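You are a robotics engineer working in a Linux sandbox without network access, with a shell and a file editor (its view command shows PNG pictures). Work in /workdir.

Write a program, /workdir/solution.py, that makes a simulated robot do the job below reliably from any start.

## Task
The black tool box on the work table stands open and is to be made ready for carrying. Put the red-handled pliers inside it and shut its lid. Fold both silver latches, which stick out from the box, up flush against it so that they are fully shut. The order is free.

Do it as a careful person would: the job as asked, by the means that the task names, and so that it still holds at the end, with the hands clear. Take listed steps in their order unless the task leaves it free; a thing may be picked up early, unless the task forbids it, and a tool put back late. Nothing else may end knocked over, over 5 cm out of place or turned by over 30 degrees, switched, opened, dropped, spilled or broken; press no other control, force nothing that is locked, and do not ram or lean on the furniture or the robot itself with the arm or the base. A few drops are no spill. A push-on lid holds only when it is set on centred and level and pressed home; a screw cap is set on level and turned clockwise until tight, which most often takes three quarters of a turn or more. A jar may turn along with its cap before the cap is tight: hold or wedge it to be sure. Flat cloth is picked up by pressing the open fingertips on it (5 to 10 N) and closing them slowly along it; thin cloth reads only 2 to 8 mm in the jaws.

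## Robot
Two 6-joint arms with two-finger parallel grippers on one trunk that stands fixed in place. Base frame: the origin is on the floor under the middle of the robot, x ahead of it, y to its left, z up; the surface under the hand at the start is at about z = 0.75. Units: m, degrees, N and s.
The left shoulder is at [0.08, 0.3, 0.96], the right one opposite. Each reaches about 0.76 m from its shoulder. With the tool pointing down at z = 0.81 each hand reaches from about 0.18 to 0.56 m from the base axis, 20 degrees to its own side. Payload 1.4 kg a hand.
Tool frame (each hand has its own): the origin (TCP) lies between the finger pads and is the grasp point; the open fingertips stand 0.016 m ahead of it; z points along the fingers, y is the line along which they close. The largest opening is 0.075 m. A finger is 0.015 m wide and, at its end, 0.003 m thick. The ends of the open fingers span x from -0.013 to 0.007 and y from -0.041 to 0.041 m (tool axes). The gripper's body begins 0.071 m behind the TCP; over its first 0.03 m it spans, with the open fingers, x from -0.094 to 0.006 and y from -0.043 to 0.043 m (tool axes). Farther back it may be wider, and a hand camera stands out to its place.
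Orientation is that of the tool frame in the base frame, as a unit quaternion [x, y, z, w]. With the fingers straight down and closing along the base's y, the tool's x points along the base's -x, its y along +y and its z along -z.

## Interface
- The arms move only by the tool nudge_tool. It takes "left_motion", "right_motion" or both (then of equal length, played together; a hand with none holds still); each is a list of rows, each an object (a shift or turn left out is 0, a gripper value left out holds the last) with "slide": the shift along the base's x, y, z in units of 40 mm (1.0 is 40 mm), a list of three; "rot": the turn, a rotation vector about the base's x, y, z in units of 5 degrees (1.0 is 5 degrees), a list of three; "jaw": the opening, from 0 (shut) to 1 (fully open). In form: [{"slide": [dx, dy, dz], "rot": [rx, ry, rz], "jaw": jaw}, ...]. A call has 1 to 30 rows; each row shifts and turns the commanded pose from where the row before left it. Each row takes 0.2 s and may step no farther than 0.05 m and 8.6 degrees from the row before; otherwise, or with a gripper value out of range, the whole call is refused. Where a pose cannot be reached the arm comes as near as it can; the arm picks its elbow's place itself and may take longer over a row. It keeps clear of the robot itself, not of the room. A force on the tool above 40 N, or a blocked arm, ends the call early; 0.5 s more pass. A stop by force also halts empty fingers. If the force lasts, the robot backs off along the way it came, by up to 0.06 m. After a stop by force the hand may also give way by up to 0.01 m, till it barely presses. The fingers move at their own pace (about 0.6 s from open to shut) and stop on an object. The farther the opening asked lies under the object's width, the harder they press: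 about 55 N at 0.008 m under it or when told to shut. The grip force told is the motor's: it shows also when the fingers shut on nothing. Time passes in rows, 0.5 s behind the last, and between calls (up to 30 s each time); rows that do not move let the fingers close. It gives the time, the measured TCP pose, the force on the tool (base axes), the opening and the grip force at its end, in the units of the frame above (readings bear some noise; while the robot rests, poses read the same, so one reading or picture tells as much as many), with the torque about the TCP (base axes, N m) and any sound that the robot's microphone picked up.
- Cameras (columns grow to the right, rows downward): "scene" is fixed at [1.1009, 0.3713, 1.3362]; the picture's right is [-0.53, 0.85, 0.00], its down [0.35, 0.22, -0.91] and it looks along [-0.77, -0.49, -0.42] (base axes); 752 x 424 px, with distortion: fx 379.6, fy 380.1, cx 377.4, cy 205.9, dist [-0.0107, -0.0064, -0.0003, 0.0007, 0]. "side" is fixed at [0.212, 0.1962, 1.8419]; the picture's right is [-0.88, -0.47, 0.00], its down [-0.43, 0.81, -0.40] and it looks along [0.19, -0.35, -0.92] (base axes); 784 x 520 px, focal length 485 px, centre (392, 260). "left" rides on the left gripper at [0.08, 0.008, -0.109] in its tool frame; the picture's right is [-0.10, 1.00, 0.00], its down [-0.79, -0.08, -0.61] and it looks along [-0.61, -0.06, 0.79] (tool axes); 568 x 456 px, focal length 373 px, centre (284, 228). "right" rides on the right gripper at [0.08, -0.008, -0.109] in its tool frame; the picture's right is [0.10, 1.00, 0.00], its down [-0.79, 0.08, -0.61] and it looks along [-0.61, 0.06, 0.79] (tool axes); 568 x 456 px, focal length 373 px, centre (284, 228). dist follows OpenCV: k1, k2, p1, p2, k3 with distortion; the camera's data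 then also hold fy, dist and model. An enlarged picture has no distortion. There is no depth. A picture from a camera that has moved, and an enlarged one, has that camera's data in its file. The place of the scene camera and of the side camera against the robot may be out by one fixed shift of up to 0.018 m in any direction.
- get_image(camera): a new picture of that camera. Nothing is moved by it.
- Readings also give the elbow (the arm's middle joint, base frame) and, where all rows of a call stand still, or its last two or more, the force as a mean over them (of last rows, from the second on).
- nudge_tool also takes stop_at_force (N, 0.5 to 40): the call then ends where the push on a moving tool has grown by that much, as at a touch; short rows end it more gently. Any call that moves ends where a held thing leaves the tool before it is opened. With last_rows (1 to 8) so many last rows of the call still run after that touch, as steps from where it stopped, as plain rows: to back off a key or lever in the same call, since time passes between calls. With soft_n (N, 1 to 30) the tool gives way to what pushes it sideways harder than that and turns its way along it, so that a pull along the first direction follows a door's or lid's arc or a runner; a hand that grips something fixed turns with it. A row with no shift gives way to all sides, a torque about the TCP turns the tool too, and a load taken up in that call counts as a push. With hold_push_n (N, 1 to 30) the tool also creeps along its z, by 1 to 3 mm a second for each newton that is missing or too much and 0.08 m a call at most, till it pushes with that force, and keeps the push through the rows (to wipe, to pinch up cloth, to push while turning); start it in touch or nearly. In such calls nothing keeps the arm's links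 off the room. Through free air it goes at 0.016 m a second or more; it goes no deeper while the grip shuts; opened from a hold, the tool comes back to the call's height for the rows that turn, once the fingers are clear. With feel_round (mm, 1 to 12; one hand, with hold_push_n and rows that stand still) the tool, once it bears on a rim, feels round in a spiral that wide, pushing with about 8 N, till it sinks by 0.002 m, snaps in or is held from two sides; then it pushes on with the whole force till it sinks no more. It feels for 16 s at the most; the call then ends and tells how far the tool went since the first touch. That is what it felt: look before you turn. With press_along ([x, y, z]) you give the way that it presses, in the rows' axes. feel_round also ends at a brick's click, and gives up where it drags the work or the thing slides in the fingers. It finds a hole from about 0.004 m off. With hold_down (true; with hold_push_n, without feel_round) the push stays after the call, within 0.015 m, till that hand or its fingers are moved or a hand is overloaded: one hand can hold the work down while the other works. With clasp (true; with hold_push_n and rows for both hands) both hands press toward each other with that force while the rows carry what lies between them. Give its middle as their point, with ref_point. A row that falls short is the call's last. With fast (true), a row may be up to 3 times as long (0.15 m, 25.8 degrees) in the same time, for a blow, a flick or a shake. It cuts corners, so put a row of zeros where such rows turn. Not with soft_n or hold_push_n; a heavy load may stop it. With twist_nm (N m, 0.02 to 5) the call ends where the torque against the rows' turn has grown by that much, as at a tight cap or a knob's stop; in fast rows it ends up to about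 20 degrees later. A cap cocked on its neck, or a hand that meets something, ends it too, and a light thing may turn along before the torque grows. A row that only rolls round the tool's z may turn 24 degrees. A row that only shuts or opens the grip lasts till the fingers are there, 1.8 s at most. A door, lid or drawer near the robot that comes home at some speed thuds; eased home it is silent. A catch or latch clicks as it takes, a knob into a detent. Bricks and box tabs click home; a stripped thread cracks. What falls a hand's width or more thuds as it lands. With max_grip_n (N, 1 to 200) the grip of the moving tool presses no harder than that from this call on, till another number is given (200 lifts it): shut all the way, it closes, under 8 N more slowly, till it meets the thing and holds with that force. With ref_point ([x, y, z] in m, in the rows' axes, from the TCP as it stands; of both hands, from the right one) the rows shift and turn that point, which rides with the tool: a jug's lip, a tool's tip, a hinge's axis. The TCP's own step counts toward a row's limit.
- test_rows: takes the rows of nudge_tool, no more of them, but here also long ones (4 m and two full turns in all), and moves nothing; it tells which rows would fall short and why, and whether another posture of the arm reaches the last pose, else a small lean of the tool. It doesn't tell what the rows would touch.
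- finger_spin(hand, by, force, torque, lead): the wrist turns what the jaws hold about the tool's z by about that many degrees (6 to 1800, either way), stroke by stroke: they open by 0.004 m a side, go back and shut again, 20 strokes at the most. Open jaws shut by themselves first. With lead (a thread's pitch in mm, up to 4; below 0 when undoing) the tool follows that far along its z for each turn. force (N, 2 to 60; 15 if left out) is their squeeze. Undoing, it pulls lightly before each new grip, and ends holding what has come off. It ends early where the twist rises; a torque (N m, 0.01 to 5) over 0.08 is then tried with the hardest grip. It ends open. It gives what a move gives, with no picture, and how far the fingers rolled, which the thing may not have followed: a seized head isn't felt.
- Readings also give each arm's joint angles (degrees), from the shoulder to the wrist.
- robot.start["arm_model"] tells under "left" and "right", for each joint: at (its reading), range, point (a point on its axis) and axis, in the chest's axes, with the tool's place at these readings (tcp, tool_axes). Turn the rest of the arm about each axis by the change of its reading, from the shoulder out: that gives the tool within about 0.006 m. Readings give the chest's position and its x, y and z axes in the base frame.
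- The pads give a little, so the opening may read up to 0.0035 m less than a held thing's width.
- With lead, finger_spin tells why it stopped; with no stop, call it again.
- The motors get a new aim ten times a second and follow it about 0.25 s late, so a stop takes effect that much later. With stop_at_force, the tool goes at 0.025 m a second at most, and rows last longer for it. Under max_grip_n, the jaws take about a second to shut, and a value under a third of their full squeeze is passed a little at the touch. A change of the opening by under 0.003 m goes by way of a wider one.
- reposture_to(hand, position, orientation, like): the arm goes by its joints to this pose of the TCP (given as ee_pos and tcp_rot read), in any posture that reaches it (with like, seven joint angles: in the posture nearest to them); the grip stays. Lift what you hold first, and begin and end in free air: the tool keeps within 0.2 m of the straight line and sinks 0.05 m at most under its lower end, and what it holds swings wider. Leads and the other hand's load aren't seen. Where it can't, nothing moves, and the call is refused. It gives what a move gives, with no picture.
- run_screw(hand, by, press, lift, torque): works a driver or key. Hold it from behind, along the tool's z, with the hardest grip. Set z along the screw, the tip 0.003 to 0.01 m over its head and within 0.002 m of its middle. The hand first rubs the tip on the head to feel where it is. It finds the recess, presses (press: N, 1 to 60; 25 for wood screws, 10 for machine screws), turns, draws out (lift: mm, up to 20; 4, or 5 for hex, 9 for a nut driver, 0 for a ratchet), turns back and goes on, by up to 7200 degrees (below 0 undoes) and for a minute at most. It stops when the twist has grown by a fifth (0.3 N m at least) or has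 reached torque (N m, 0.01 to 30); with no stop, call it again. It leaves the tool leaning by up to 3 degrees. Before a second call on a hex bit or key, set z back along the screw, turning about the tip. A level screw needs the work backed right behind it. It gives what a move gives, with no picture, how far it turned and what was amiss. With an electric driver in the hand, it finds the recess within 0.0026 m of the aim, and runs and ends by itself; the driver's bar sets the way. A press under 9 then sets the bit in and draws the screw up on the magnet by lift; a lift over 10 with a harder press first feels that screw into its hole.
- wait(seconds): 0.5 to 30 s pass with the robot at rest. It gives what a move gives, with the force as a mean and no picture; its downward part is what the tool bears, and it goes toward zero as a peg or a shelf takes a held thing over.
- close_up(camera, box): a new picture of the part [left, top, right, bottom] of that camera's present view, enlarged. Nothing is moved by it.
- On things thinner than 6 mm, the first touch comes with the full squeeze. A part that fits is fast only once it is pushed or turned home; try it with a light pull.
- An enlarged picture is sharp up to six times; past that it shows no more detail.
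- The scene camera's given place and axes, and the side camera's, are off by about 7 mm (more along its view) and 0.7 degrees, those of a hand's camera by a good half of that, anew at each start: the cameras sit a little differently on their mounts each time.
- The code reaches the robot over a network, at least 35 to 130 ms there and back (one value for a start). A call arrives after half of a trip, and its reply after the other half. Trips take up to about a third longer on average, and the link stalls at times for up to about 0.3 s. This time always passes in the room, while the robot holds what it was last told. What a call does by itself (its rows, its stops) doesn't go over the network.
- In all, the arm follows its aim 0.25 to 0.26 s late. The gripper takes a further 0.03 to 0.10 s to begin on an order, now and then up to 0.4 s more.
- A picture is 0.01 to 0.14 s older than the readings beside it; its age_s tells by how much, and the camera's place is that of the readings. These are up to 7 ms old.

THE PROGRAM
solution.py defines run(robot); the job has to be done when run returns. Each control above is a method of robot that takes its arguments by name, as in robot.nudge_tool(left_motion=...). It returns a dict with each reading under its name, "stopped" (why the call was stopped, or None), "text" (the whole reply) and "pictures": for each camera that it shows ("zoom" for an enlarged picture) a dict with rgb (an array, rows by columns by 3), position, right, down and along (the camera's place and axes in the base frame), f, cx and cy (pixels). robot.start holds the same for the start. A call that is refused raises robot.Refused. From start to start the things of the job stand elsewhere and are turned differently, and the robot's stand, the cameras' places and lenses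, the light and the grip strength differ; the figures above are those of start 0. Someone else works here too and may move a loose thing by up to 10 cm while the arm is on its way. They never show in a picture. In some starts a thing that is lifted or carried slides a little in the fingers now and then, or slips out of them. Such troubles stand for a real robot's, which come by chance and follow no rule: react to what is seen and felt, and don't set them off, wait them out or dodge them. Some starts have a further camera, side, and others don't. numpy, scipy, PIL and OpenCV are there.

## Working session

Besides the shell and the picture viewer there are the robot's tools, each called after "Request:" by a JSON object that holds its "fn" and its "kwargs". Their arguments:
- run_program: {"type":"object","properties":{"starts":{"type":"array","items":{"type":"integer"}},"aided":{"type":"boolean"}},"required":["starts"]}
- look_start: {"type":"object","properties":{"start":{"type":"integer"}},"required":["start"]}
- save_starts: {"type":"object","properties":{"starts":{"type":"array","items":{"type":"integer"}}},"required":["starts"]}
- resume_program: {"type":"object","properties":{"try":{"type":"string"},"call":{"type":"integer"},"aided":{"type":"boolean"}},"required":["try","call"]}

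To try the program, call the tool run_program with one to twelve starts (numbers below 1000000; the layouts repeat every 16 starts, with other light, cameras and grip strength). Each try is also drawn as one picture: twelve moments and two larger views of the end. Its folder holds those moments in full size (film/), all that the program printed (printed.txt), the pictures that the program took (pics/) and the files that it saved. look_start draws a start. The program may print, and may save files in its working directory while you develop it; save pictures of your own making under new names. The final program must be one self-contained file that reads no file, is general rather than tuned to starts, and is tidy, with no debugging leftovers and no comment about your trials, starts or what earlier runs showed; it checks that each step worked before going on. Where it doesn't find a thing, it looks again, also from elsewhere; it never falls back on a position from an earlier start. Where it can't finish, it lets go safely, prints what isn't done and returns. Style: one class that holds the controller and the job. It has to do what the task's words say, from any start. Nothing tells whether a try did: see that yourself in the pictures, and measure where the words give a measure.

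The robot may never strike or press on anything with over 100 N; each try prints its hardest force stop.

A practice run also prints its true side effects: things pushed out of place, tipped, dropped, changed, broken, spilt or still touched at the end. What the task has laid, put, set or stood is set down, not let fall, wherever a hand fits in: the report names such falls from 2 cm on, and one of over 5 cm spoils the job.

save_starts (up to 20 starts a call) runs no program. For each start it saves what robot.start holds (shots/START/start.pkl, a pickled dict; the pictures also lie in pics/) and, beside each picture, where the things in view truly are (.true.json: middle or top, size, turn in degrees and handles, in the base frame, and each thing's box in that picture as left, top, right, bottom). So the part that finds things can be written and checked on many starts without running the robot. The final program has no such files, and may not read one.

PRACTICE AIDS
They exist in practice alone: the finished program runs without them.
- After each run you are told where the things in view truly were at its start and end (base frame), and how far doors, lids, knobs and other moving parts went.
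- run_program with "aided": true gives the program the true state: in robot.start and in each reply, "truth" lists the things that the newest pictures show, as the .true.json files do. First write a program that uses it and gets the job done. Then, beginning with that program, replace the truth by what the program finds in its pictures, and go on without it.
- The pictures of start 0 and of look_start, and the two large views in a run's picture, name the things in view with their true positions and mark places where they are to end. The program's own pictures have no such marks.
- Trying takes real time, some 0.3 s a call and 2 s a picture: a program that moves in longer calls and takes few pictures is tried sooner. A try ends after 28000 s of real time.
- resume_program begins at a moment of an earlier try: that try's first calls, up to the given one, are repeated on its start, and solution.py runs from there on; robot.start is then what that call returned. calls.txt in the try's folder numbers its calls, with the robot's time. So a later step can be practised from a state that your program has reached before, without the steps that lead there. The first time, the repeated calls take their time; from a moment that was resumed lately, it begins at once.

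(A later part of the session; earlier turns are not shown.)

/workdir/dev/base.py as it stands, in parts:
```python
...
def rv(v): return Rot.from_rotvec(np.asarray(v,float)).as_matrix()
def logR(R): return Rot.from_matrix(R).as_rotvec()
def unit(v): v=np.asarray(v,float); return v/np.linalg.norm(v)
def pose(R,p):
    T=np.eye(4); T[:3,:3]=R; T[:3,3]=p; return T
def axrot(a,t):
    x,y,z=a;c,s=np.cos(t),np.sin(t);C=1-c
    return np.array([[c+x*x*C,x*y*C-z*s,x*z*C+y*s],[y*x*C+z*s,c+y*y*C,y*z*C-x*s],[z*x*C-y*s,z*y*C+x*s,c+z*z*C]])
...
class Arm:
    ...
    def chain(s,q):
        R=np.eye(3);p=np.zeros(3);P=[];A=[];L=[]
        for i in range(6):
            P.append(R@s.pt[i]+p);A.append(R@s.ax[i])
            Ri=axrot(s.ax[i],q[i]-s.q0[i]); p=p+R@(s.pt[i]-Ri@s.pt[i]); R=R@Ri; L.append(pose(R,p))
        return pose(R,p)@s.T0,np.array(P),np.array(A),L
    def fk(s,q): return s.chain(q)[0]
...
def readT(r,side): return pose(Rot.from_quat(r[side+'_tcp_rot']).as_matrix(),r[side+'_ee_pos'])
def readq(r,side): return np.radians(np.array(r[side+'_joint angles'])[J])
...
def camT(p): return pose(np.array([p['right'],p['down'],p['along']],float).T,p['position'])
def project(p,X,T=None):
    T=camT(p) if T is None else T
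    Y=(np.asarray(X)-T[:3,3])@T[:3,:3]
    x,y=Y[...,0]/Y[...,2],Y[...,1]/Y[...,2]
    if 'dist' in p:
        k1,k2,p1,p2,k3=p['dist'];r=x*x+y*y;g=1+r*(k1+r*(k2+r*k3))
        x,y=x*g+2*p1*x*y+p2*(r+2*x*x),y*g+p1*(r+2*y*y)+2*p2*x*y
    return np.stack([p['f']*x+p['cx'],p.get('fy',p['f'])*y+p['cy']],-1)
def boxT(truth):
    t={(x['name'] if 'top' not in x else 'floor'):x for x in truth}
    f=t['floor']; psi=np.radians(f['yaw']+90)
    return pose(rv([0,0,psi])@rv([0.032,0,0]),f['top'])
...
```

View /workdir/v/a.jpg

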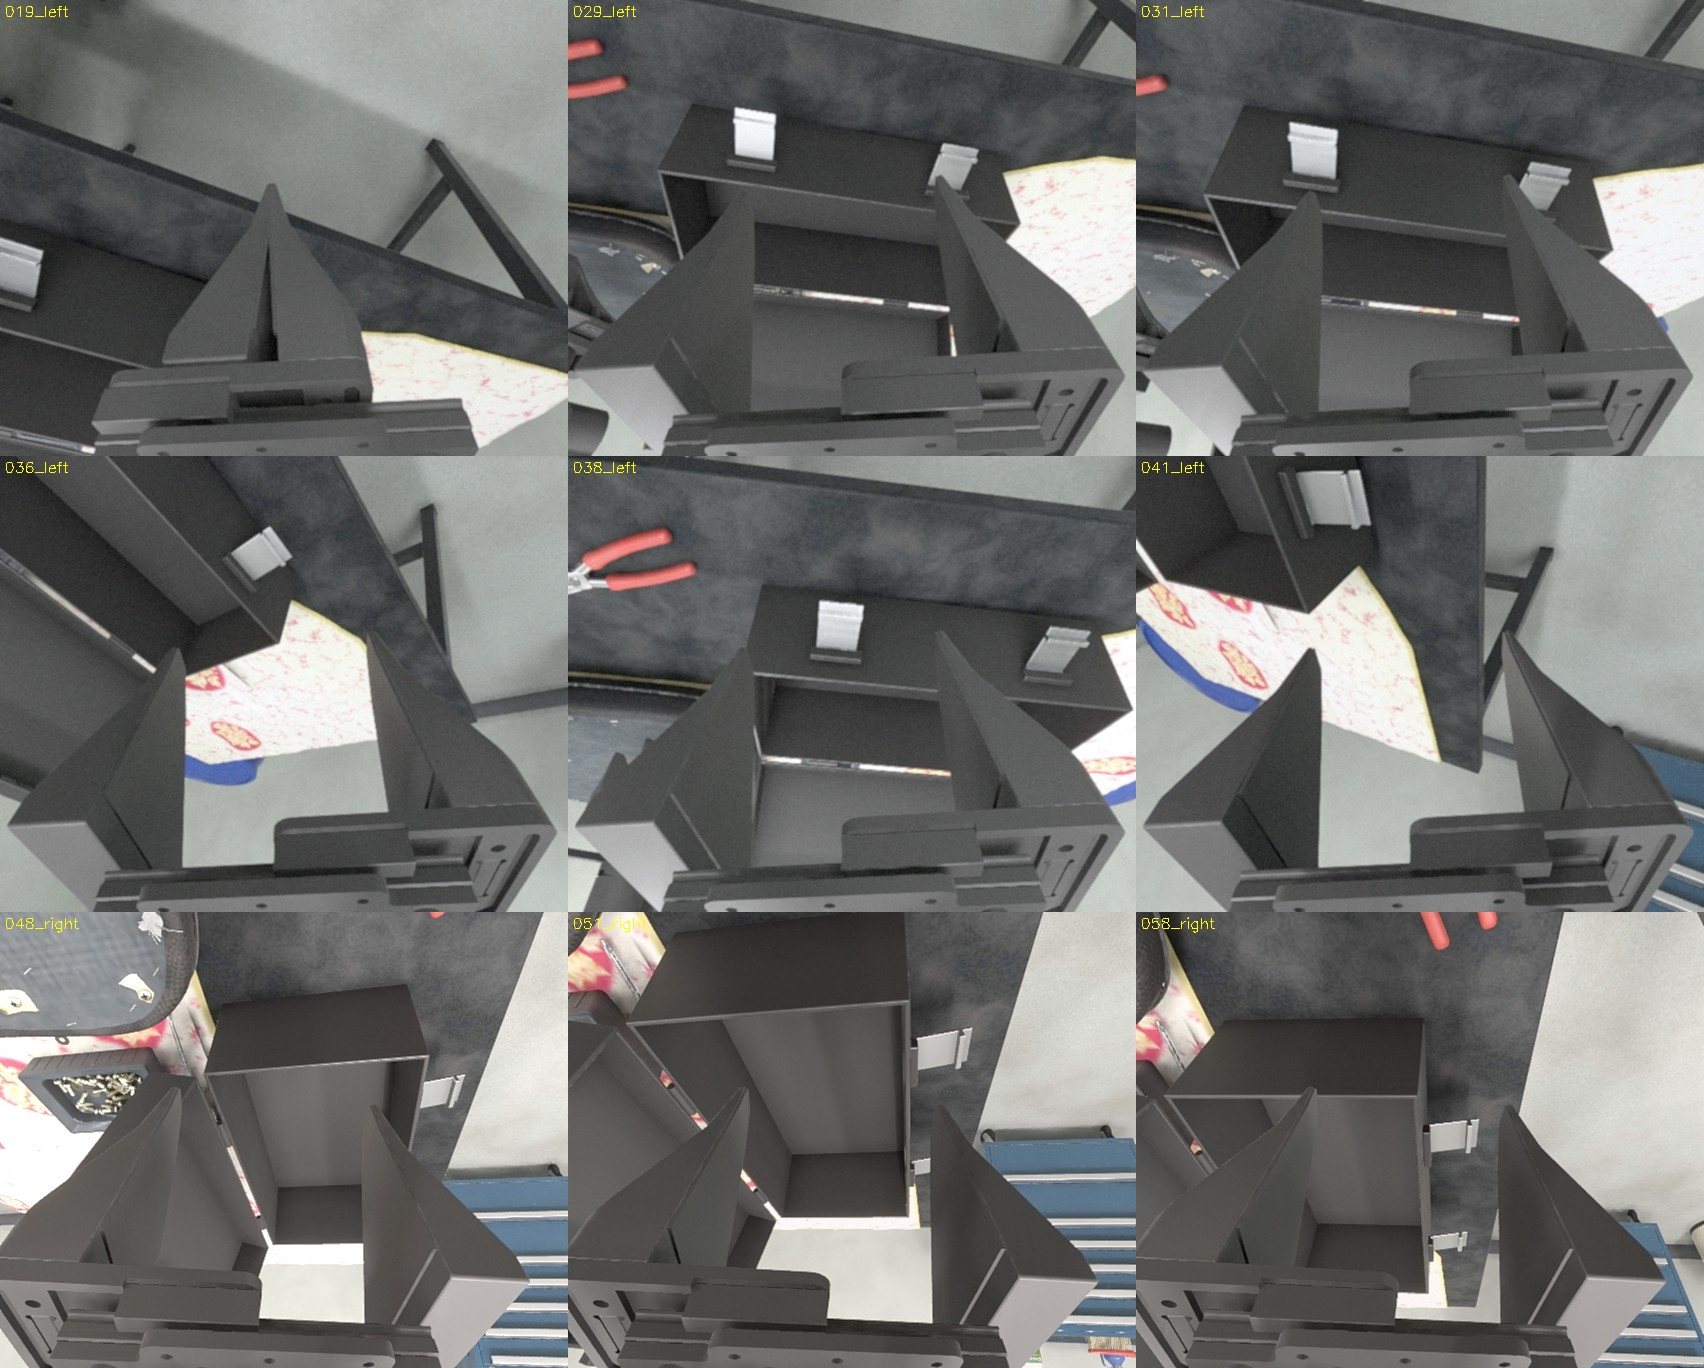

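```bash
cd /workdir; cat > dev/fitdims.py <<'E'
import sys; sys.path.insert(0,'/workdir/dev')
from base import *
import json,glob
from scipy.optimize import least_squares
from scipy.ndimage import map_coordinates
names=['L','D','t','z0','H','hx','hz','g','h','px','pz','lw','ll','lt','ly','la0','ang']
P0=dict(L=0.2,D=0.1,t=0.003,z0=-0.003,H=0.119,hx=0.107,hz=0.119,g=0.0,h=0.06,px=-0.1085,pz=0.0915,lw=0.022,ll=0.052,lt=0.0,ly=0.11,la0=0.0,ang=105)
def model(p):
    L,D,t,z0,H=p['L'],p['D'],p['t'],p['z0'],p['H']
    E=[];S=[]
    def ring(T,d,l,z):
        c=[(-d,-l,z),(-d,l,z),(d,l,z),(d,-l,z)]
        for i in range(4):E.append((T,c[i],c[(i+1)%4]))
    def posts(T,d,l,a,b):
        for x in(-d,d):
            for y in(-l,l):E.append((T,(x,y,a),(x,y,b)))
    def tray(T,closed,inner,opn):
        ring(T,D,L,closed);ring(T,D,L,opn);ring(T,D-t,L-t,opn);ring(T,D-t,L-t,inner);posts(T,D,L,closed,opn);posts(T,D-t,L-t,inner,opn)
        a,b=sorted((closed,opn));i0,i1=sorted((closed,inner))
        S.extend([(T,(-D,-L,i0),(D,L,i1)),(T,(-D,-L,a),(t-D,L,b)),(T,(D-t,-L,a),(D,L,b)),(T,(-D,-L,a),(D,t-L,b)),(T,(-D,L-t,a),(D,L,b))])
    tray(np.eye(4),z0,0,H)
    hp=np.array([p['hx'],0,p['hz']]);R=rv([0,np.radians(p['ang']),0]);T=pose(R,hp-R@hp)
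    tray(T,H+p['g']+p['h'],H+p['g']+p['h']-t,H+p['g'])
    for y in(-p['ly'],p['ly']):
        T=pose(rv([0,-np.radians(100),0]),(p['px'],y,p['pz']));w=p['lw'];x=p['lt']
        E.extend([(T,(x,-w,p['la0']),(x,-w,p['ll'])),(T,(x,w,p['la0']),(x,w,p['ll'])),(T,(x,-w,p['ll']),(x,w,p['ll']))])
        S.append((T,(x-0.002,-w,0),(x,w,p['ll'])))
    return E,S
def samples(p,N=None):
    E,S=model(p);X=[];Dv=[];n=[];idx=[]
    for k,(T,a,b) in enumerate(E):
        a=T[:3,:3]@a+T[:3,3];b=T[:3,:3]@b+T[:3,3];m=N[k] if N else int(max(5,np.linalg.norm(b-a)/0.012));n.append(m)
        s=(np.arange(m)+.5)/m;X.append(a+s[:,None]*(b-a));Dv.append(np.tile(unit(b-a),(m,1)));idx+= [k]*m
    return np.vstack(X),np.vstack(Dv),S,n,np.array(idx)
def visible(X,S,C):
    v=np.ones(len(X),bool)
    for T,lo,hi in S:
        x=(X-T[:3,3])@T[:3,:3];d=(C-T[:3,3])@T[:3,:3]-x;d[abs(d)<1e-9]=1e-9
        a=(np.array(lo)+3e-4-x)/d;b=(np.array(hi)-3e-4-x)/d
        t0=np.minimum(a,b).max(1);t1=np.maximum(a,b).min(1);v&=~((t1>np.maximum(t0,0))&(t0<1))
    return v
def lum(pic): return cv2.GaussianBlur(np.log(pic['rgb'].astype(np.float32).mean(2)+12),(0,0),0.7)
def match(pic,Tc,X,Dv,S,r,mask=None):
    uv=project(pic,X,Tc);t=project(pic,X+0.001*Dv,Tc)-uv;t/=np.linalg.norm(t,axis=1)[:,None];n=t[:,::-1]*[1,-1]
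    H,W=pic['rgb'].shape[:2];v=visible(X,S,Tc[:3,3])&(uv[:,0]>r)&(uv[:,0]<W-r)&(uv[:,1]>r)&(uv[:,1]<H-r)&((X-Tc[:3,3])@Tc[:3,2]>0.03)
    if mask is not None: v&=~mask[np.clip(uv[:,1].astype(int),0,H-1),np.clip(uv[:,0].astype(int),0,W-1)]
    o=np.arange(-r-1,r+1.01,0.5);a=np.arange(-4,5,1.)
    G=uv[:,None,None]+o[None,:,None,None]*n[:,None,None]+a[None,None,:,None]*t[:,None,None]-0.5
    I=map_coordinates(pic['lum'],[G[...,1],G[...,0]],order=1,mode='nearest').mean(2)
    g=abs(I[:,2:]-I[:,:-2]);o=o[1:-1]
    pk=np.zeros_like(g);pk[:,1:-1]=np.where((g[:,1:-1]>=g[:,2:])&(g[:,1:-1]>=g[:,:-2]),g[:,1:-1],0)
    sc=np.minimum(pk,0.08)*np.exp(-0.5*(o/(0.6*r))**2);k=sc.argmax(1);gm=pk[np.arange(len(k)),k]
    v&=gm>0.02
    return v,uv+o[k][:,None]*n,n,np.minimum(gm,0.08)/0.08
def delta(T,d): return pose(rv(d[:3])@T[:3,:3],rv(d[:3])@T[:3,3]+d[3:])
def draw(pic,Tc,p,g=0.6):
    X,Dv,S,_,_=samples(p);im=(255*(pic['rgb'][:,:,::-1]/255.)**g).astype(np.uint8).copy()
    v=visible(X,S,Tc[:3,3])&((X-Tc[:3,3])@Tc[:3,2]>0.03)
    for u in project(pic,X[v],Tc): 
        if abs(u).max()<3000: cv2.circle(im,(int((u[0]-.5)*8),int((u[1]-.5)*8)),8,(0,255,0),-1,cv2.LINE_AA,3)
    return im
def shift_search(pic,Tc,p,rad=20):
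    X,Dv,S,_,_=samples(p);uv=project(pic,X,Tc);t=project(pic,X+0.001*Dv,Tc)-uv;t/=np.linalg.norm(t,axis=1)[:,None];n=t[:,::-1]*[1,-1]
    v=visible(X,S,Tc[:3,3]);uv=uv[v];n=n[v];I=cv2.GaussianBlur(pic['lum'],(0,0),1.0);gy,gx=np.gradient(I);H,W=I.shape;best=(-1,)
    for dx in range(-rad,rad+1):
        for dy in range(-rad,rad+1):
            x=np.clip((uv[:,0]+dx).astype(int),0,W-1);y=np.clip((uv[:,1]+dy).astype(int),0,H-1)
            s=(np.minimum(abs(gx[y,x]*n[:,0]+gy[y,x]*n[:,1]),0.06)-np.minimum(abs(gx[y,x]*n[:,1]-gy[y,x]*n[:,0]),0.06)).sum()
            if s>best[0]:best=(s,dx,dy)
    T=Tc.copy();T[:3,:3]=T[:3,:3]@rv([best[2]/pic['f'],-best[1]/pic['f'],0]);return T
if __name__=='__main__':
    V=[]
    for i in range(20):
        s=pickle.load(open(f'shots/{i}/start.pkl','rb'));B=boxT(json.load(open(f'shots/{i}/pics/000_side.true.json'))['things'])
        for cam in('scene','side'):
            pic=s['pictures'][cam];pic['lum']=lum(pic);T0=np.linalg.inv(B)@camT(pic)
            V.append([pic,shift_search(pic,T0,P0),T0])
    p=dict(P0);N=samples(p)[3]
    for r in(6,5,4,3,3,2,2):
        X,Dv,S,_,_=samples(p,N);M=[match(pic,T,X,Dv,S,r) for pic,T,_ in V]
        # Gauss-Newton over shared sizes and the camera poses
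        dX=[]
        for k in names:
            q=dict(p);q[k]+=1e-5;dX.append((samples(q,N)[0]-X)/1e-5)
        n=len(names)+6*len(V);Hm=np.zeros((n,n));b=np.zeros(n);rs=[]
        for j,((pic,T,T0),(v,tg,nn,w)) in enumerate(zip(V,M)):
            f=lambda X,T:((project(pic,X[v],T)-tg[v])*nn[v]).sum(1)
            e=f(X,T);Jm=np.zeros((len(e),n))
            for k in range(len(names)):Jm[:,k]=(f(X+1e-5*dX[k],T)-e)/1e-5
            for k in range(6):Jm[:,len(names)+6*j+k]=(f(X,delta(T,np.eye(6)[k]*1e-5))-e)/1e-5
            w=w[v]/(1+(e/(r/3))**2);Hm+=Jm.T@(Jm*w[:,None]);b+=Jm.T@(w*e);rs.append(np.median(abs(e)))
        for k,nm in enumerate(names):
            pw=1e9 if nm in('L','hz','ang','la0','lt') else 1e5
            Hm[k,k]+=pw;b[k]+=pw*(p[nm]-P0[nm])
        d=-np.linalg.solve(Hm+np.eye(n)*10,b)
        for k,nm in enumerate(names):p[nm]+=d[k]
        for j in range(len(V)):V[j][1]=delta(V[j][1],d[len(names)+6*j:][:6])
        print(r,np.mean(rs).round(2),{k:round(float(v),4) for k,v in p.items()})
    D=[]
    for pic,T,T0 in V:
        Dl=T0@np.linalg.inv(T);D.append(np.r_[Dl[:3,3]*1000,np.degrees(logR(Dl[:3,:3]))])
    D=np.array(D);np.set_printoptions(suppress=True,precision=1,linewidth=150);print(np.c_[D[::2],D[1::2]]);print(D.mean(0),D.std(0))
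    pickle.dump(p,open('dev/dims.pkl','wb'))
    cv2.imwrite('v/a.jpg',np.vstack([np.hstack([cv2.resize(draw(V[j][0],V[j][1],p),(784,480)) for j in js]) for js in((2,3),(12,7))]))
E
python3 dev/fitdims.py
```

```text
6 1.04 {'L': 0.2, 'D': 0.1008, 't': 0.0018, 'z0': -0.004, 'H': 0.1189, 'hx': 0.1081, 'hz': 0.119, 'g': -0.0014, 'h': 0.0579, 'px': -0.1082, 'pz': 0.0891, 'lw': 0.0212, 'll': 0.0521, 'lt': -0.0, 'ly': 0.1104, 'la0': -0.0, 'ang': 105.0}
5 0.76 {'L': 0.2, 'D': 0.1014, 't': 0.0014, 'z0': -0.0049, 'H': 0.1183, 'hx': 0.1085, 'hz': 0.119, 'g': -0.001, 'h': 0.0562, 'px': -0.1081, 'pz': 0.0862, 'lw': 0.0209, 'll': 0.0525, 'lt': -0.0, 'ly': 0.1105, 'la0': 0.0, 'ang': 105.0}
4 0.5 {'L': 0.2, 'D': 0.1019, 't': 0.0012, 'z0': -0.0054, 'H': 0.1177, 'hx': 0.1086, 'hz': 0.119, 'g': -0.0004, 'h': 0.0552, 'px': -0.1082, 'pz': 0.0839, 'lw': 0.0209, 'll': 0.053, 'lt': -0.0, 'ly': 0.1105, 'la0': 0.0, 'ang': 105.0}
3 0.49 {'L': 0.2, 'D': 0.1022, 't': 0.0012, 'z0': -0.0055, 'H': 0.1173, 'hx': 0.1086, 'hz': 0.119, 'g': 0.0001, 'h': 0.0547, 'px': -0.1082, 'pz': 0.0823, 'lw': 0.0208, 'll': 0.0533, 'lt': -0.0, 'ly': 0.1105, 'la0': 0.0, 'ang': 105.0}
3 0.5 {'L': 0.2, 'D': 0.1024, 't': 0.0012, 'z0': -0.0055, 'H': 0.1172, 'hx': 0.1086, 'hz': 0.119, 'g': 0.0002, 'h': 0.0545, 'px': -0.1082, 'pz': 0.0812, 'lw': 0.0208, 'll': 0.0535, 'lt': -0.0, 'ly': 0.1107, 'la0': 0.0, 'ang': 105.0}
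2 0.5 {'L': 0.2, 'D': 0.1025, 't': 0.0012, 'z0': -0.0055, 'H': 0.1172, 'hx': 0.1087, 'hz': 0.119, 'g': 0.0002, 'h': 0.0545, 'px': -0.1083, 'pz': 0.0807, 'lw': 0.0209, 'll': 0.0537, 'lt': -0.0, 'ly': 0.1107, 'la0': 0.0, 'ang': 105.0}
2 0.5 {'L': 0.2, 'D': 0.1025, 't': 0.0011, 'z0': -0.0056, 'H': 0.1172, 'hx': 0.1087, 'hz': 0.119, 'g': 0.0002, 'h': 0.0544, 'px': -0.1083, 'pz': 0.0803, 'lw': 0.021, 'll': 0.0538, 'lt': -0.0, 'ly': 0.1108, 'la0': 0.0, 'ang': 105.0}
[[-13.5  -6.5  -1.6   0.4   0.7  -0.2  -2.    0.3  -2.1  -0.3   0.7  -0.1]
 [ -9.9  -3.5   8.7  -0.2   0.5  -0.3  -2.3  -3.5  -2.4  -0.8   0.4  -0.6]
 [ 15.2 -14.    8.7  -0.4   0.7   0.5  13.6  -7.6   8.   -0.5   0.3  -0.1]
 [ 14.1  -2.    3.8   0.4   0.8   0.6   3.9  -1.8  10.8   0.3   0.8   0.3]
 [ 10.5 -15.7   9.3   0.1  -0.1   0.5   3.2  -9.7   8.5  -0.3   0.2  -0.4]
 [-17.5   7.8   4.    0.    1.    0.1  20.   -3.8  -2.6  -0.5  -0.2   0. ]
 [  8.   16.1  23.8   0.8   0.9  -0.4   6.2  -0.9  -0.3   0.1   0.4   0.3]
 [  7.2  -4.1  -5.7   0.6   0.5   0.6   7.2  15.7   0.5   0.4  -0.1   0.1]
 [  5.1 -16.7   4.   -0.2   0.5   0.9  -4.9  -1.3   3.9  -0.3   0.5   0.2]
 [ 12.6   1.7  -5.6   0.1  -0.1   0.2   2.5 -15.3 -11.3  -0.9   0.2  -0.5]
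 [  1.2  -7.6  -4.1   0.6  -0.2   0.3   4.6   3.1  -3.4   1.9   0.4   1.1]
 [ -1.5 -12.3  -2.2   0.5   0.4   0.5  -3.9   6.3   3.5   0.8   0.1   0.3]
 [ 20.7  12.1  -9.2  -0.1   0.2   0.6   2.5  -3.    0.7  -0.4   0.2  -0.1]
 [  0.2  -6.4   7.4   0.1   0.5   0.5  14.3   9.9   3.   -0.1  -0.3   0.1]
 [ -4.4  -2.2   8.8   0.1   0.6  -0.3 -10.7  -1.4   1.7  -0.1   0.9  -0.2]
 [ -5.2  -7.1  14.9  -0.7   0.3  -0.1  -5.1   8.5   8.3   0.    0.5   0.3]
 [ 14.3  -6.5   1.9   0.3   0.3   0.8   3.6   5.4   3.1   0.6   0.2   0.7]
 [ -0.6 -17.8  20.   -0.6   0.5  -0.1  12.7   1.   -6.5   0.1   0.1   0.1]
 [ -9.9 -12.1   1.8   0.3   1.    0.8  -5.5  -2.5   2.    0.    0.8   0.2]
 [ -5.5  10.5  16.6   0.1   0.5  -0.    1.1  17.9   3.5  -0.    0.5   0.6]]
[ 2.6 -1.7  3.4  0.1  0.4  0.2] [9.1 9.1 7.4 0.5 0.3 0.4]
```

View /workdir/v/a.jpg

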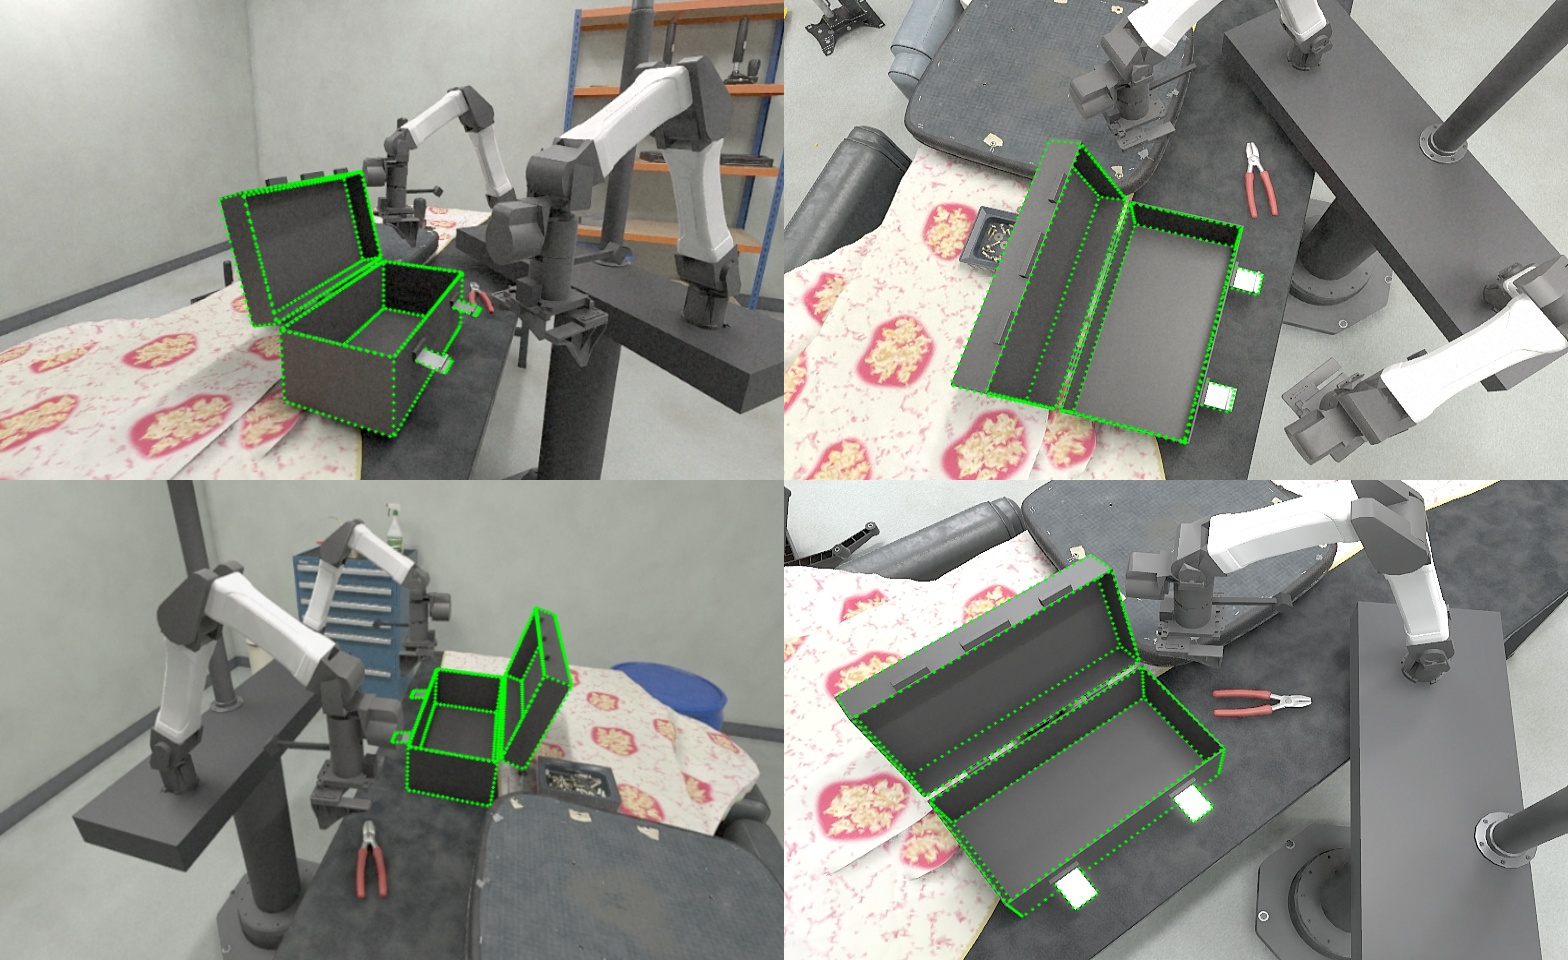

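```bash
cd /workdir; cat > dev/handfit.py <<'E'
import sys; sys.path.insert(0,'/workdir/dev')
from fitdims import *
np.set_printoptions(suppress=True,precision=1,linewidth=170)
PD=dict(P0,D=0.103,t=0.002,z0=-0.004,H=0.118,hx=0.108,hz=0.1195,g=0.001,h=0.055,px=-0.1085,pz=0.091,lt=-0.009,ll=0.052,lw=0.021)
def finger(w):
    out=[]
    for s in(-1,1):
        out.append(np.array([(x,s*(w/2+y),z) for x,y,z in[(-.013,0,.016),(.003,0,.016),(-.013,.004,.016),(.003,.004,.016),(.007,0,-.06),(.007,.032,-.06),(-.094,0,-.055),(-.094,.032,-.06)]]))
    out.append(np.array([(x,y,z) for x in(-.094,.007) for y in(-max(.05,w/2+.033),max(.05,w/2+.033)) for z in(-.058,-.085)]))
    return out
def gmask(pic,Tt,w):
    m=np.zeros(pic['rgb'].shape[:2],np.uint8)
    for X in finger(w):
        uv=project(pic,X@Tt[:3,:3].T+Tt[:3,3]);cv2.fillConvexPoly(m,cv2.convexHull(uv.astype(np.int32)),1)
    return cv2.dilate(m,np.ones((21,21),np.uint8))>0
def coarse(pic,Tc,p,mask,rad=60):
    X,Dv,S,_,_=samples(p);v=visible(X,S,Tc[:3,3])&((X-Tc[:3,3])@Tc[:3,2]>0.03);X=X[v];Dv=Dv[v]
    I=cv2.GaussianBlur(pic['lum'],(0,0),1.5);gy,gx=np.gradient(I);gx[mask]=0;gy[mask]=0;H,W=I.shape;best=(-1,);gx=np.pad(gx,1);gy=np.pad(gy,1)
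    g=np.arange(-rad,rad+1,3)/pic['f']
    for rz in np.radians(np.arange(-8,9,1.5)):
      for a in g:
        for b in g:
            T=Tc.copy();T[:3,:3]=T[:3,:3]@axrot((1,0,0),a)@axrot((0,1,0),b)@axrot((0,0,1),rz)
            uv=project(pic,X,T);t=project(pic,X+0.001*Dv,T)-uv;t/=np.linalg.norm(t,axis=1)[:,None]
            x=np.clip(uv[:,0].astype(int)+1,0,W+1);y=np.clip(uv[:,1].astype(int)+1,0,H+1)
            s=(np.minimum(abs(gx[y,x]*t[:,1]-gy[y,x]*t[:,0]),0.03)-np.minimum(2*abs(gx[y,x]*t[:,0]+gy[y,x]*t[:,1]),0.03)).sum()
            if s>best[0]:best=(s,T)
    return best[1]
def refine(pic,T,p,mask,rs=(12,10,8,6,5,4,3,3,3)):
    X,Dv,S,_,_=samples(p)
    for r in rs:
        v,tg,nn,w=match(pic,T,X,Dv,S,r,mask);f=lambda T:((project(pic,X[v],T)-tg[v])*nn[v]).sum(1)
        for _ in range(3):
            e=f(T);Jm=np.stack([(f(delta(T,np.eye(6)[k]*1e-5))-e)/1e-5 for k in range(6)],1);ww=w[v]/(1+(e/(r/3))**2)
            T=delta(T,-np.linalg.solve(Jm.T@(Jm*ww[:,None])+np.eye(6)*1e3,Jm.T@(ww*e)))
    return T,(abs(e)<1.5).sum()
def trueB(truth): return boxT(truth)@pose(rv([0,np.radians(0.4),0]),[0,0,0])
if __name__=='__main__':
    L=pickle.load(open(sys.argv[1]+'/log.pkl','rb'));ims=[];B=trueB(L[0]['truth']);out=[]
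    for e in L:
        cam=e['cam'];pic=e['pic']
        if cam not in('left','right') or e['r'][cam+'_grip_width']<0.01:continue
        pic['lum']=lum(pic);Tt=readT(e['r'],cam);m=gmask(pic,Tt,e['r'][cam+'_grip_width'])
        T0=np.linalg.inv(B)@camT(pic);T=coarse(pic,T0,PD,m,45);T,n=refine(pic,T,PD,m)
        Tr=B@T@np.linalg.inv(camT(pic))@Tt
        print(cam,n,'dpos',(Tr[:3,3]-Tt[:3,3])*1000,'drot',np.degrees(logR(Tr[:3,:3]@Tt[:3,:3].T)),'tool',np.degrees(logR(Tt[:3,:3].T@Tr[:3,:3])),np.degrees(readq(e['r'],cam)))
        im=draw(pic,T,PD);im[m,2]=150;ims.append(im);out.append((cam,readq(e['r'],cam),Tt,Tr,n))
    pickle.dump(out,open(sys.argv[1]+'/err.pkl','wb'))
    while len(ims)%4:ims.append(ims[0]*0)
    cv2.imwrite('v/a.jpg',cv2.resize(np.vstack([np.hstack(ims[k:k+4]) for k in range(0,len(ims),4)]),None,fx=.7,fy=.7,interpolation=cv2.INTER_AREA))
E
time python3 dev/handfit.py runs/003_start1
```

```text
left 245 dpos [-1.2  4.6  9.3] drot [-0.2  1.9  6.3] tool [-0.2  1.6 -6.4] [ 19.    9.8  72.4  84.7  87.5 -15.6]
left 216 dpos [-2.9  6.3  6.8] drot [-1.   2.5  5.8] tool [ 0.1  1.5 -6.2] [ 17.9   1.5  98.4  61.3  84.6 -16. ]
left 298 dpos [-1.   3.8  6.6] drot [-1.5  2.2  6.1] tool [ 0.6  1.4 -6.4] [ 18.9  17.7  56.6  84.8  89.5 -30.6]
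left 206 dpos [-4.6  4.4  4.3] drot [-2.1  1.5  5.8] tool [-0.1  0.8 -6.3] [ 3.9 17.3 57.5 85.  84.7 14.4]
left 205 dpos [-2.4  8.8  5.6] drot [-0.6  2.6  6.1] tool [-0.   1.5 -6.5] [ 31.2  -5.5 105.1  61.2  86.9  -7.6]
left 97 dpos [-1.6 -1.5  5.8] drot [-2.8  2.3  5.9] tool [-1.   0.7 -6.8] [-9.3  9.1 94.4 50.2 76.2 33.6]
left 243 dpos [-0.5  4.9  8.8] drot [-0.4  2.1  6.3] tool [ 0.1  1.6 -6.5] [ 19.   10.1  72.4  84.7  87.1 -15.2]
right 276 dpos [-4.8  2.1  2.8] drot [-0.1 -1.3 -2.9] tool [ 1.5 -1.   2.7] [ 18.2   8.   79.9  78.4  86.  -15.7]
right 298 dpos [-5.3  4.2  4.9] drot [ 0.5 -0.9 -2.7] tool [ 1.1 -1.1  2.5] [33.8  9.7 88.2 61.5 89.2 -1.1]
right 343 dpos [-0.6  3.8  4.7] drot [ 1.2 -1.1 -2.1] tool [-0.5 -1.5  2.1] [26.  25.4 47.  84.6 88.7 26. ]
right 281 dpos [-6.4  6.3  6.4] drot [-0.  -1.2 -3.1] tool [2.  0.  2.6] [ 32.2  25.8  46.6  85.   90.7 -27.6]
right 164 dpos [ 0.4 -0.6  0.4] drot [ 1.2 -0.9 -2.7] tool [ 0.1 -1.4  2.7] [39.7  9.7 89.1 71.6 90.2 -0.4]
right 296 dpos [-4.8  3.3  2.8] drot [-0.1 -1.4 -2.7] tool [ 1.5 -1.1  2.4] [ 18.4   8.1  79.5  78.6  86.4 -15.8]
real	0m17.818s
user	0m17.888s
sys	0m0.124s
```

View /workdir/v/a.jpg

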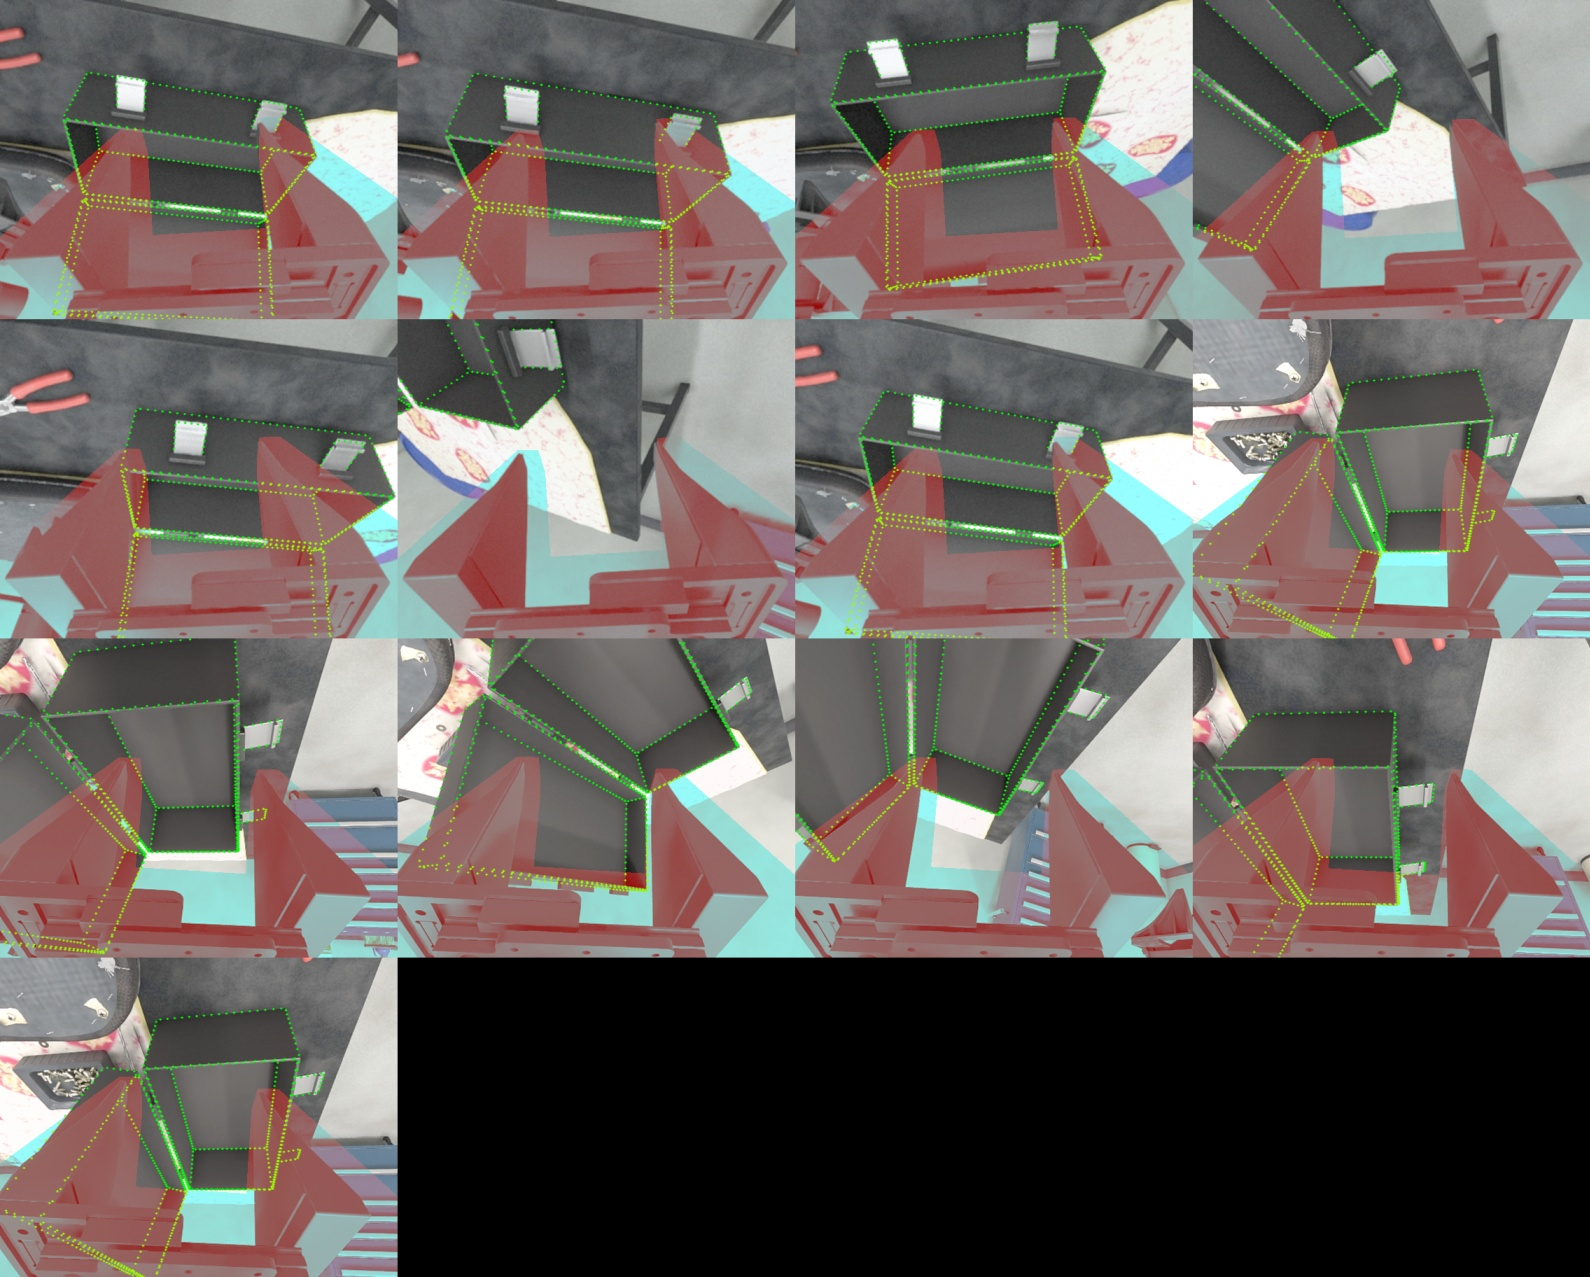

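```bash
cd /workdir; cat > dev/grip.py <<'E'
import sys; sys.path.insert(0,'/workdir/dev')
from handfit import *
L=pickle.load(open('runs/003_start1/log.pkl','rb'));B=trueB(L[0]['truth'])
s=pickle.load(open('shots/1/start.pkl','rb'));C={}
for cam in('scene','side'):
    pic=s['pictures'][cam];pic['lum']=lum(pic);T0=np.linalg.inv(B)@camT(pic);T,n=refine(pic,shift_search(pic,T0,PD),PD,None,(5,4,3,2,2));C[cam]=B@T
err=pickle.load(open('runs/003_start1/err.pkl','rb'))
A={k:Arm(s,k) for k in('left','right')};off={}
for side in A:
    def f(d):
        r=[d/np.radians(3)*0.002]
        for c,q,Tt,Tr,n in err:
            if c==side:
                F=A[side].fk(q+d);r+= [F[:3,3]-Tr[:3,3],0.2*logR(F[:3,:3]@Tr[:3,:3].T)]
        return np.concatenate(r)
    o=least_squares(f,np.zeros(6));off[side]=o.x;print(side,np.degrees(o.x));print(o.fun[6:].reshape(-1,6)*[1000,1000,1000,286,286,286])
ims=[]
for k in(3,4,6,7,8,9):
    e=L[k];pic=e['pic'];q=readq(e['r'],'left')+off['left'];T,P,Ax,Lk=A['left'].chain(q);Tc=C[e['cam']]
    im=(255*(pic['rgb'][:,:,::-1]/255.)**.6).astype(np.uint8).copy()
    for X in finger(e['r']['left_grip_width']):
        uv=project(pic,X@T[:3,:3].T+T[:3,3],Tc);cv2.polylines(im,[cv2.convexHull(uv.astype(np.int32))],True,(0,255,0),1)
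    def sph(X,r):
        u=project(pic,X,Tc);cv2.circle(im,tuple(int(x) for x in u),int(r*pic['f']/((X-Tc[:3,3])@Tc[:3,2])),(0,200,255),1)
    W=lambda *x:T[:3,:3]@x+T[:3,3]
    sph(W(0.088,0.008,-0.118),0.02)
    for z in(-0.1,-0.135,-0.17):sph(W(-0.043,0,z),0.032)
    sph(P[3],0.04);sph(P[4],0.04);sph(P[4]+Ax[4]*0.03,0.04);sph(P[2],0.045)
    ims.append(cv2.copyMakeBorder(im,0,520-im.shape[0],0,784-im.shape[1],0))
cv2.imwrite('v/a.jpg',np.vstack([np.hstack(ims[k:k+2]) for k in(0,2,4)]))
# trunk beam corners
from itertools import product
pic=s['pictures']['side'];im=(255*(pic['rgb'][:,:,::-1]/255.)**.6).astype(np.uint8).copy();ims=[]
for cam in('scene','side'):
    pic=s['pictures'][cam];im=(255*(pic['rgb'][:,:,::-1]/255.)**.6).astype(np.uint8).copy()
    for X in product((-0.02,0.17),(-0.4,0.4),(0.83,0.89)):
        cv2.circle(im,tuple(int(x) for x in project(pic,np.array(X),C[cam])),3,(0,255,0),-1)
    ims.append(cv2.copyMakeBorder(im,0,520-im.shape[0],0,784-im.shape[1],0))
cv2.imwrite('v/b.jpg',np.hstack(ims));pickle.dump(C,open('dev/cam1.pkl','wb'))
E
python3 dev/grip.py
```

```text
left [-1.2  0.9 -2.6  3.  -0.1  5.1]
[[-3.4 -0.2 -3.1 -0.4 -0.1 -0.1]
 [ 0.5 -2.5 -0.4 -0.  -0.2  0.2]
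 [-4.9  2.8 -3.   0.2 -0.4 -0. ]
 [ 0.9 -0.1  0.8  0.5  0.3  0.2]
 [ 1.1 -5.6  1.5  0.  -0.3 -0.2]
 [ 2.6  6.8  1.1  0.3 -0.2 -0.4]
 [-3.8 -0.8 -2.5 -0.1 -0.2 -0.1]]
right [ 0.9 -1.4  1.1 -0.9  1.2  3.4]
[[ 1.   0.9 -0.   0.1  0.1  0.3]
 [ 1.6 -1.3 -1.2  0.3 -0.1 -0. ]
 [-2.1  0.6  0.7 -0.5 -0.  -0.6]
 [ 1.4 -3.2 -1.1  0.9  0.1  0.4]
 [-3.8  2.5  1.8 -0.7 -0.5  0.1]
 [ 1.6 -0.2 -0.4  0.1  0.3  0. ]]
```

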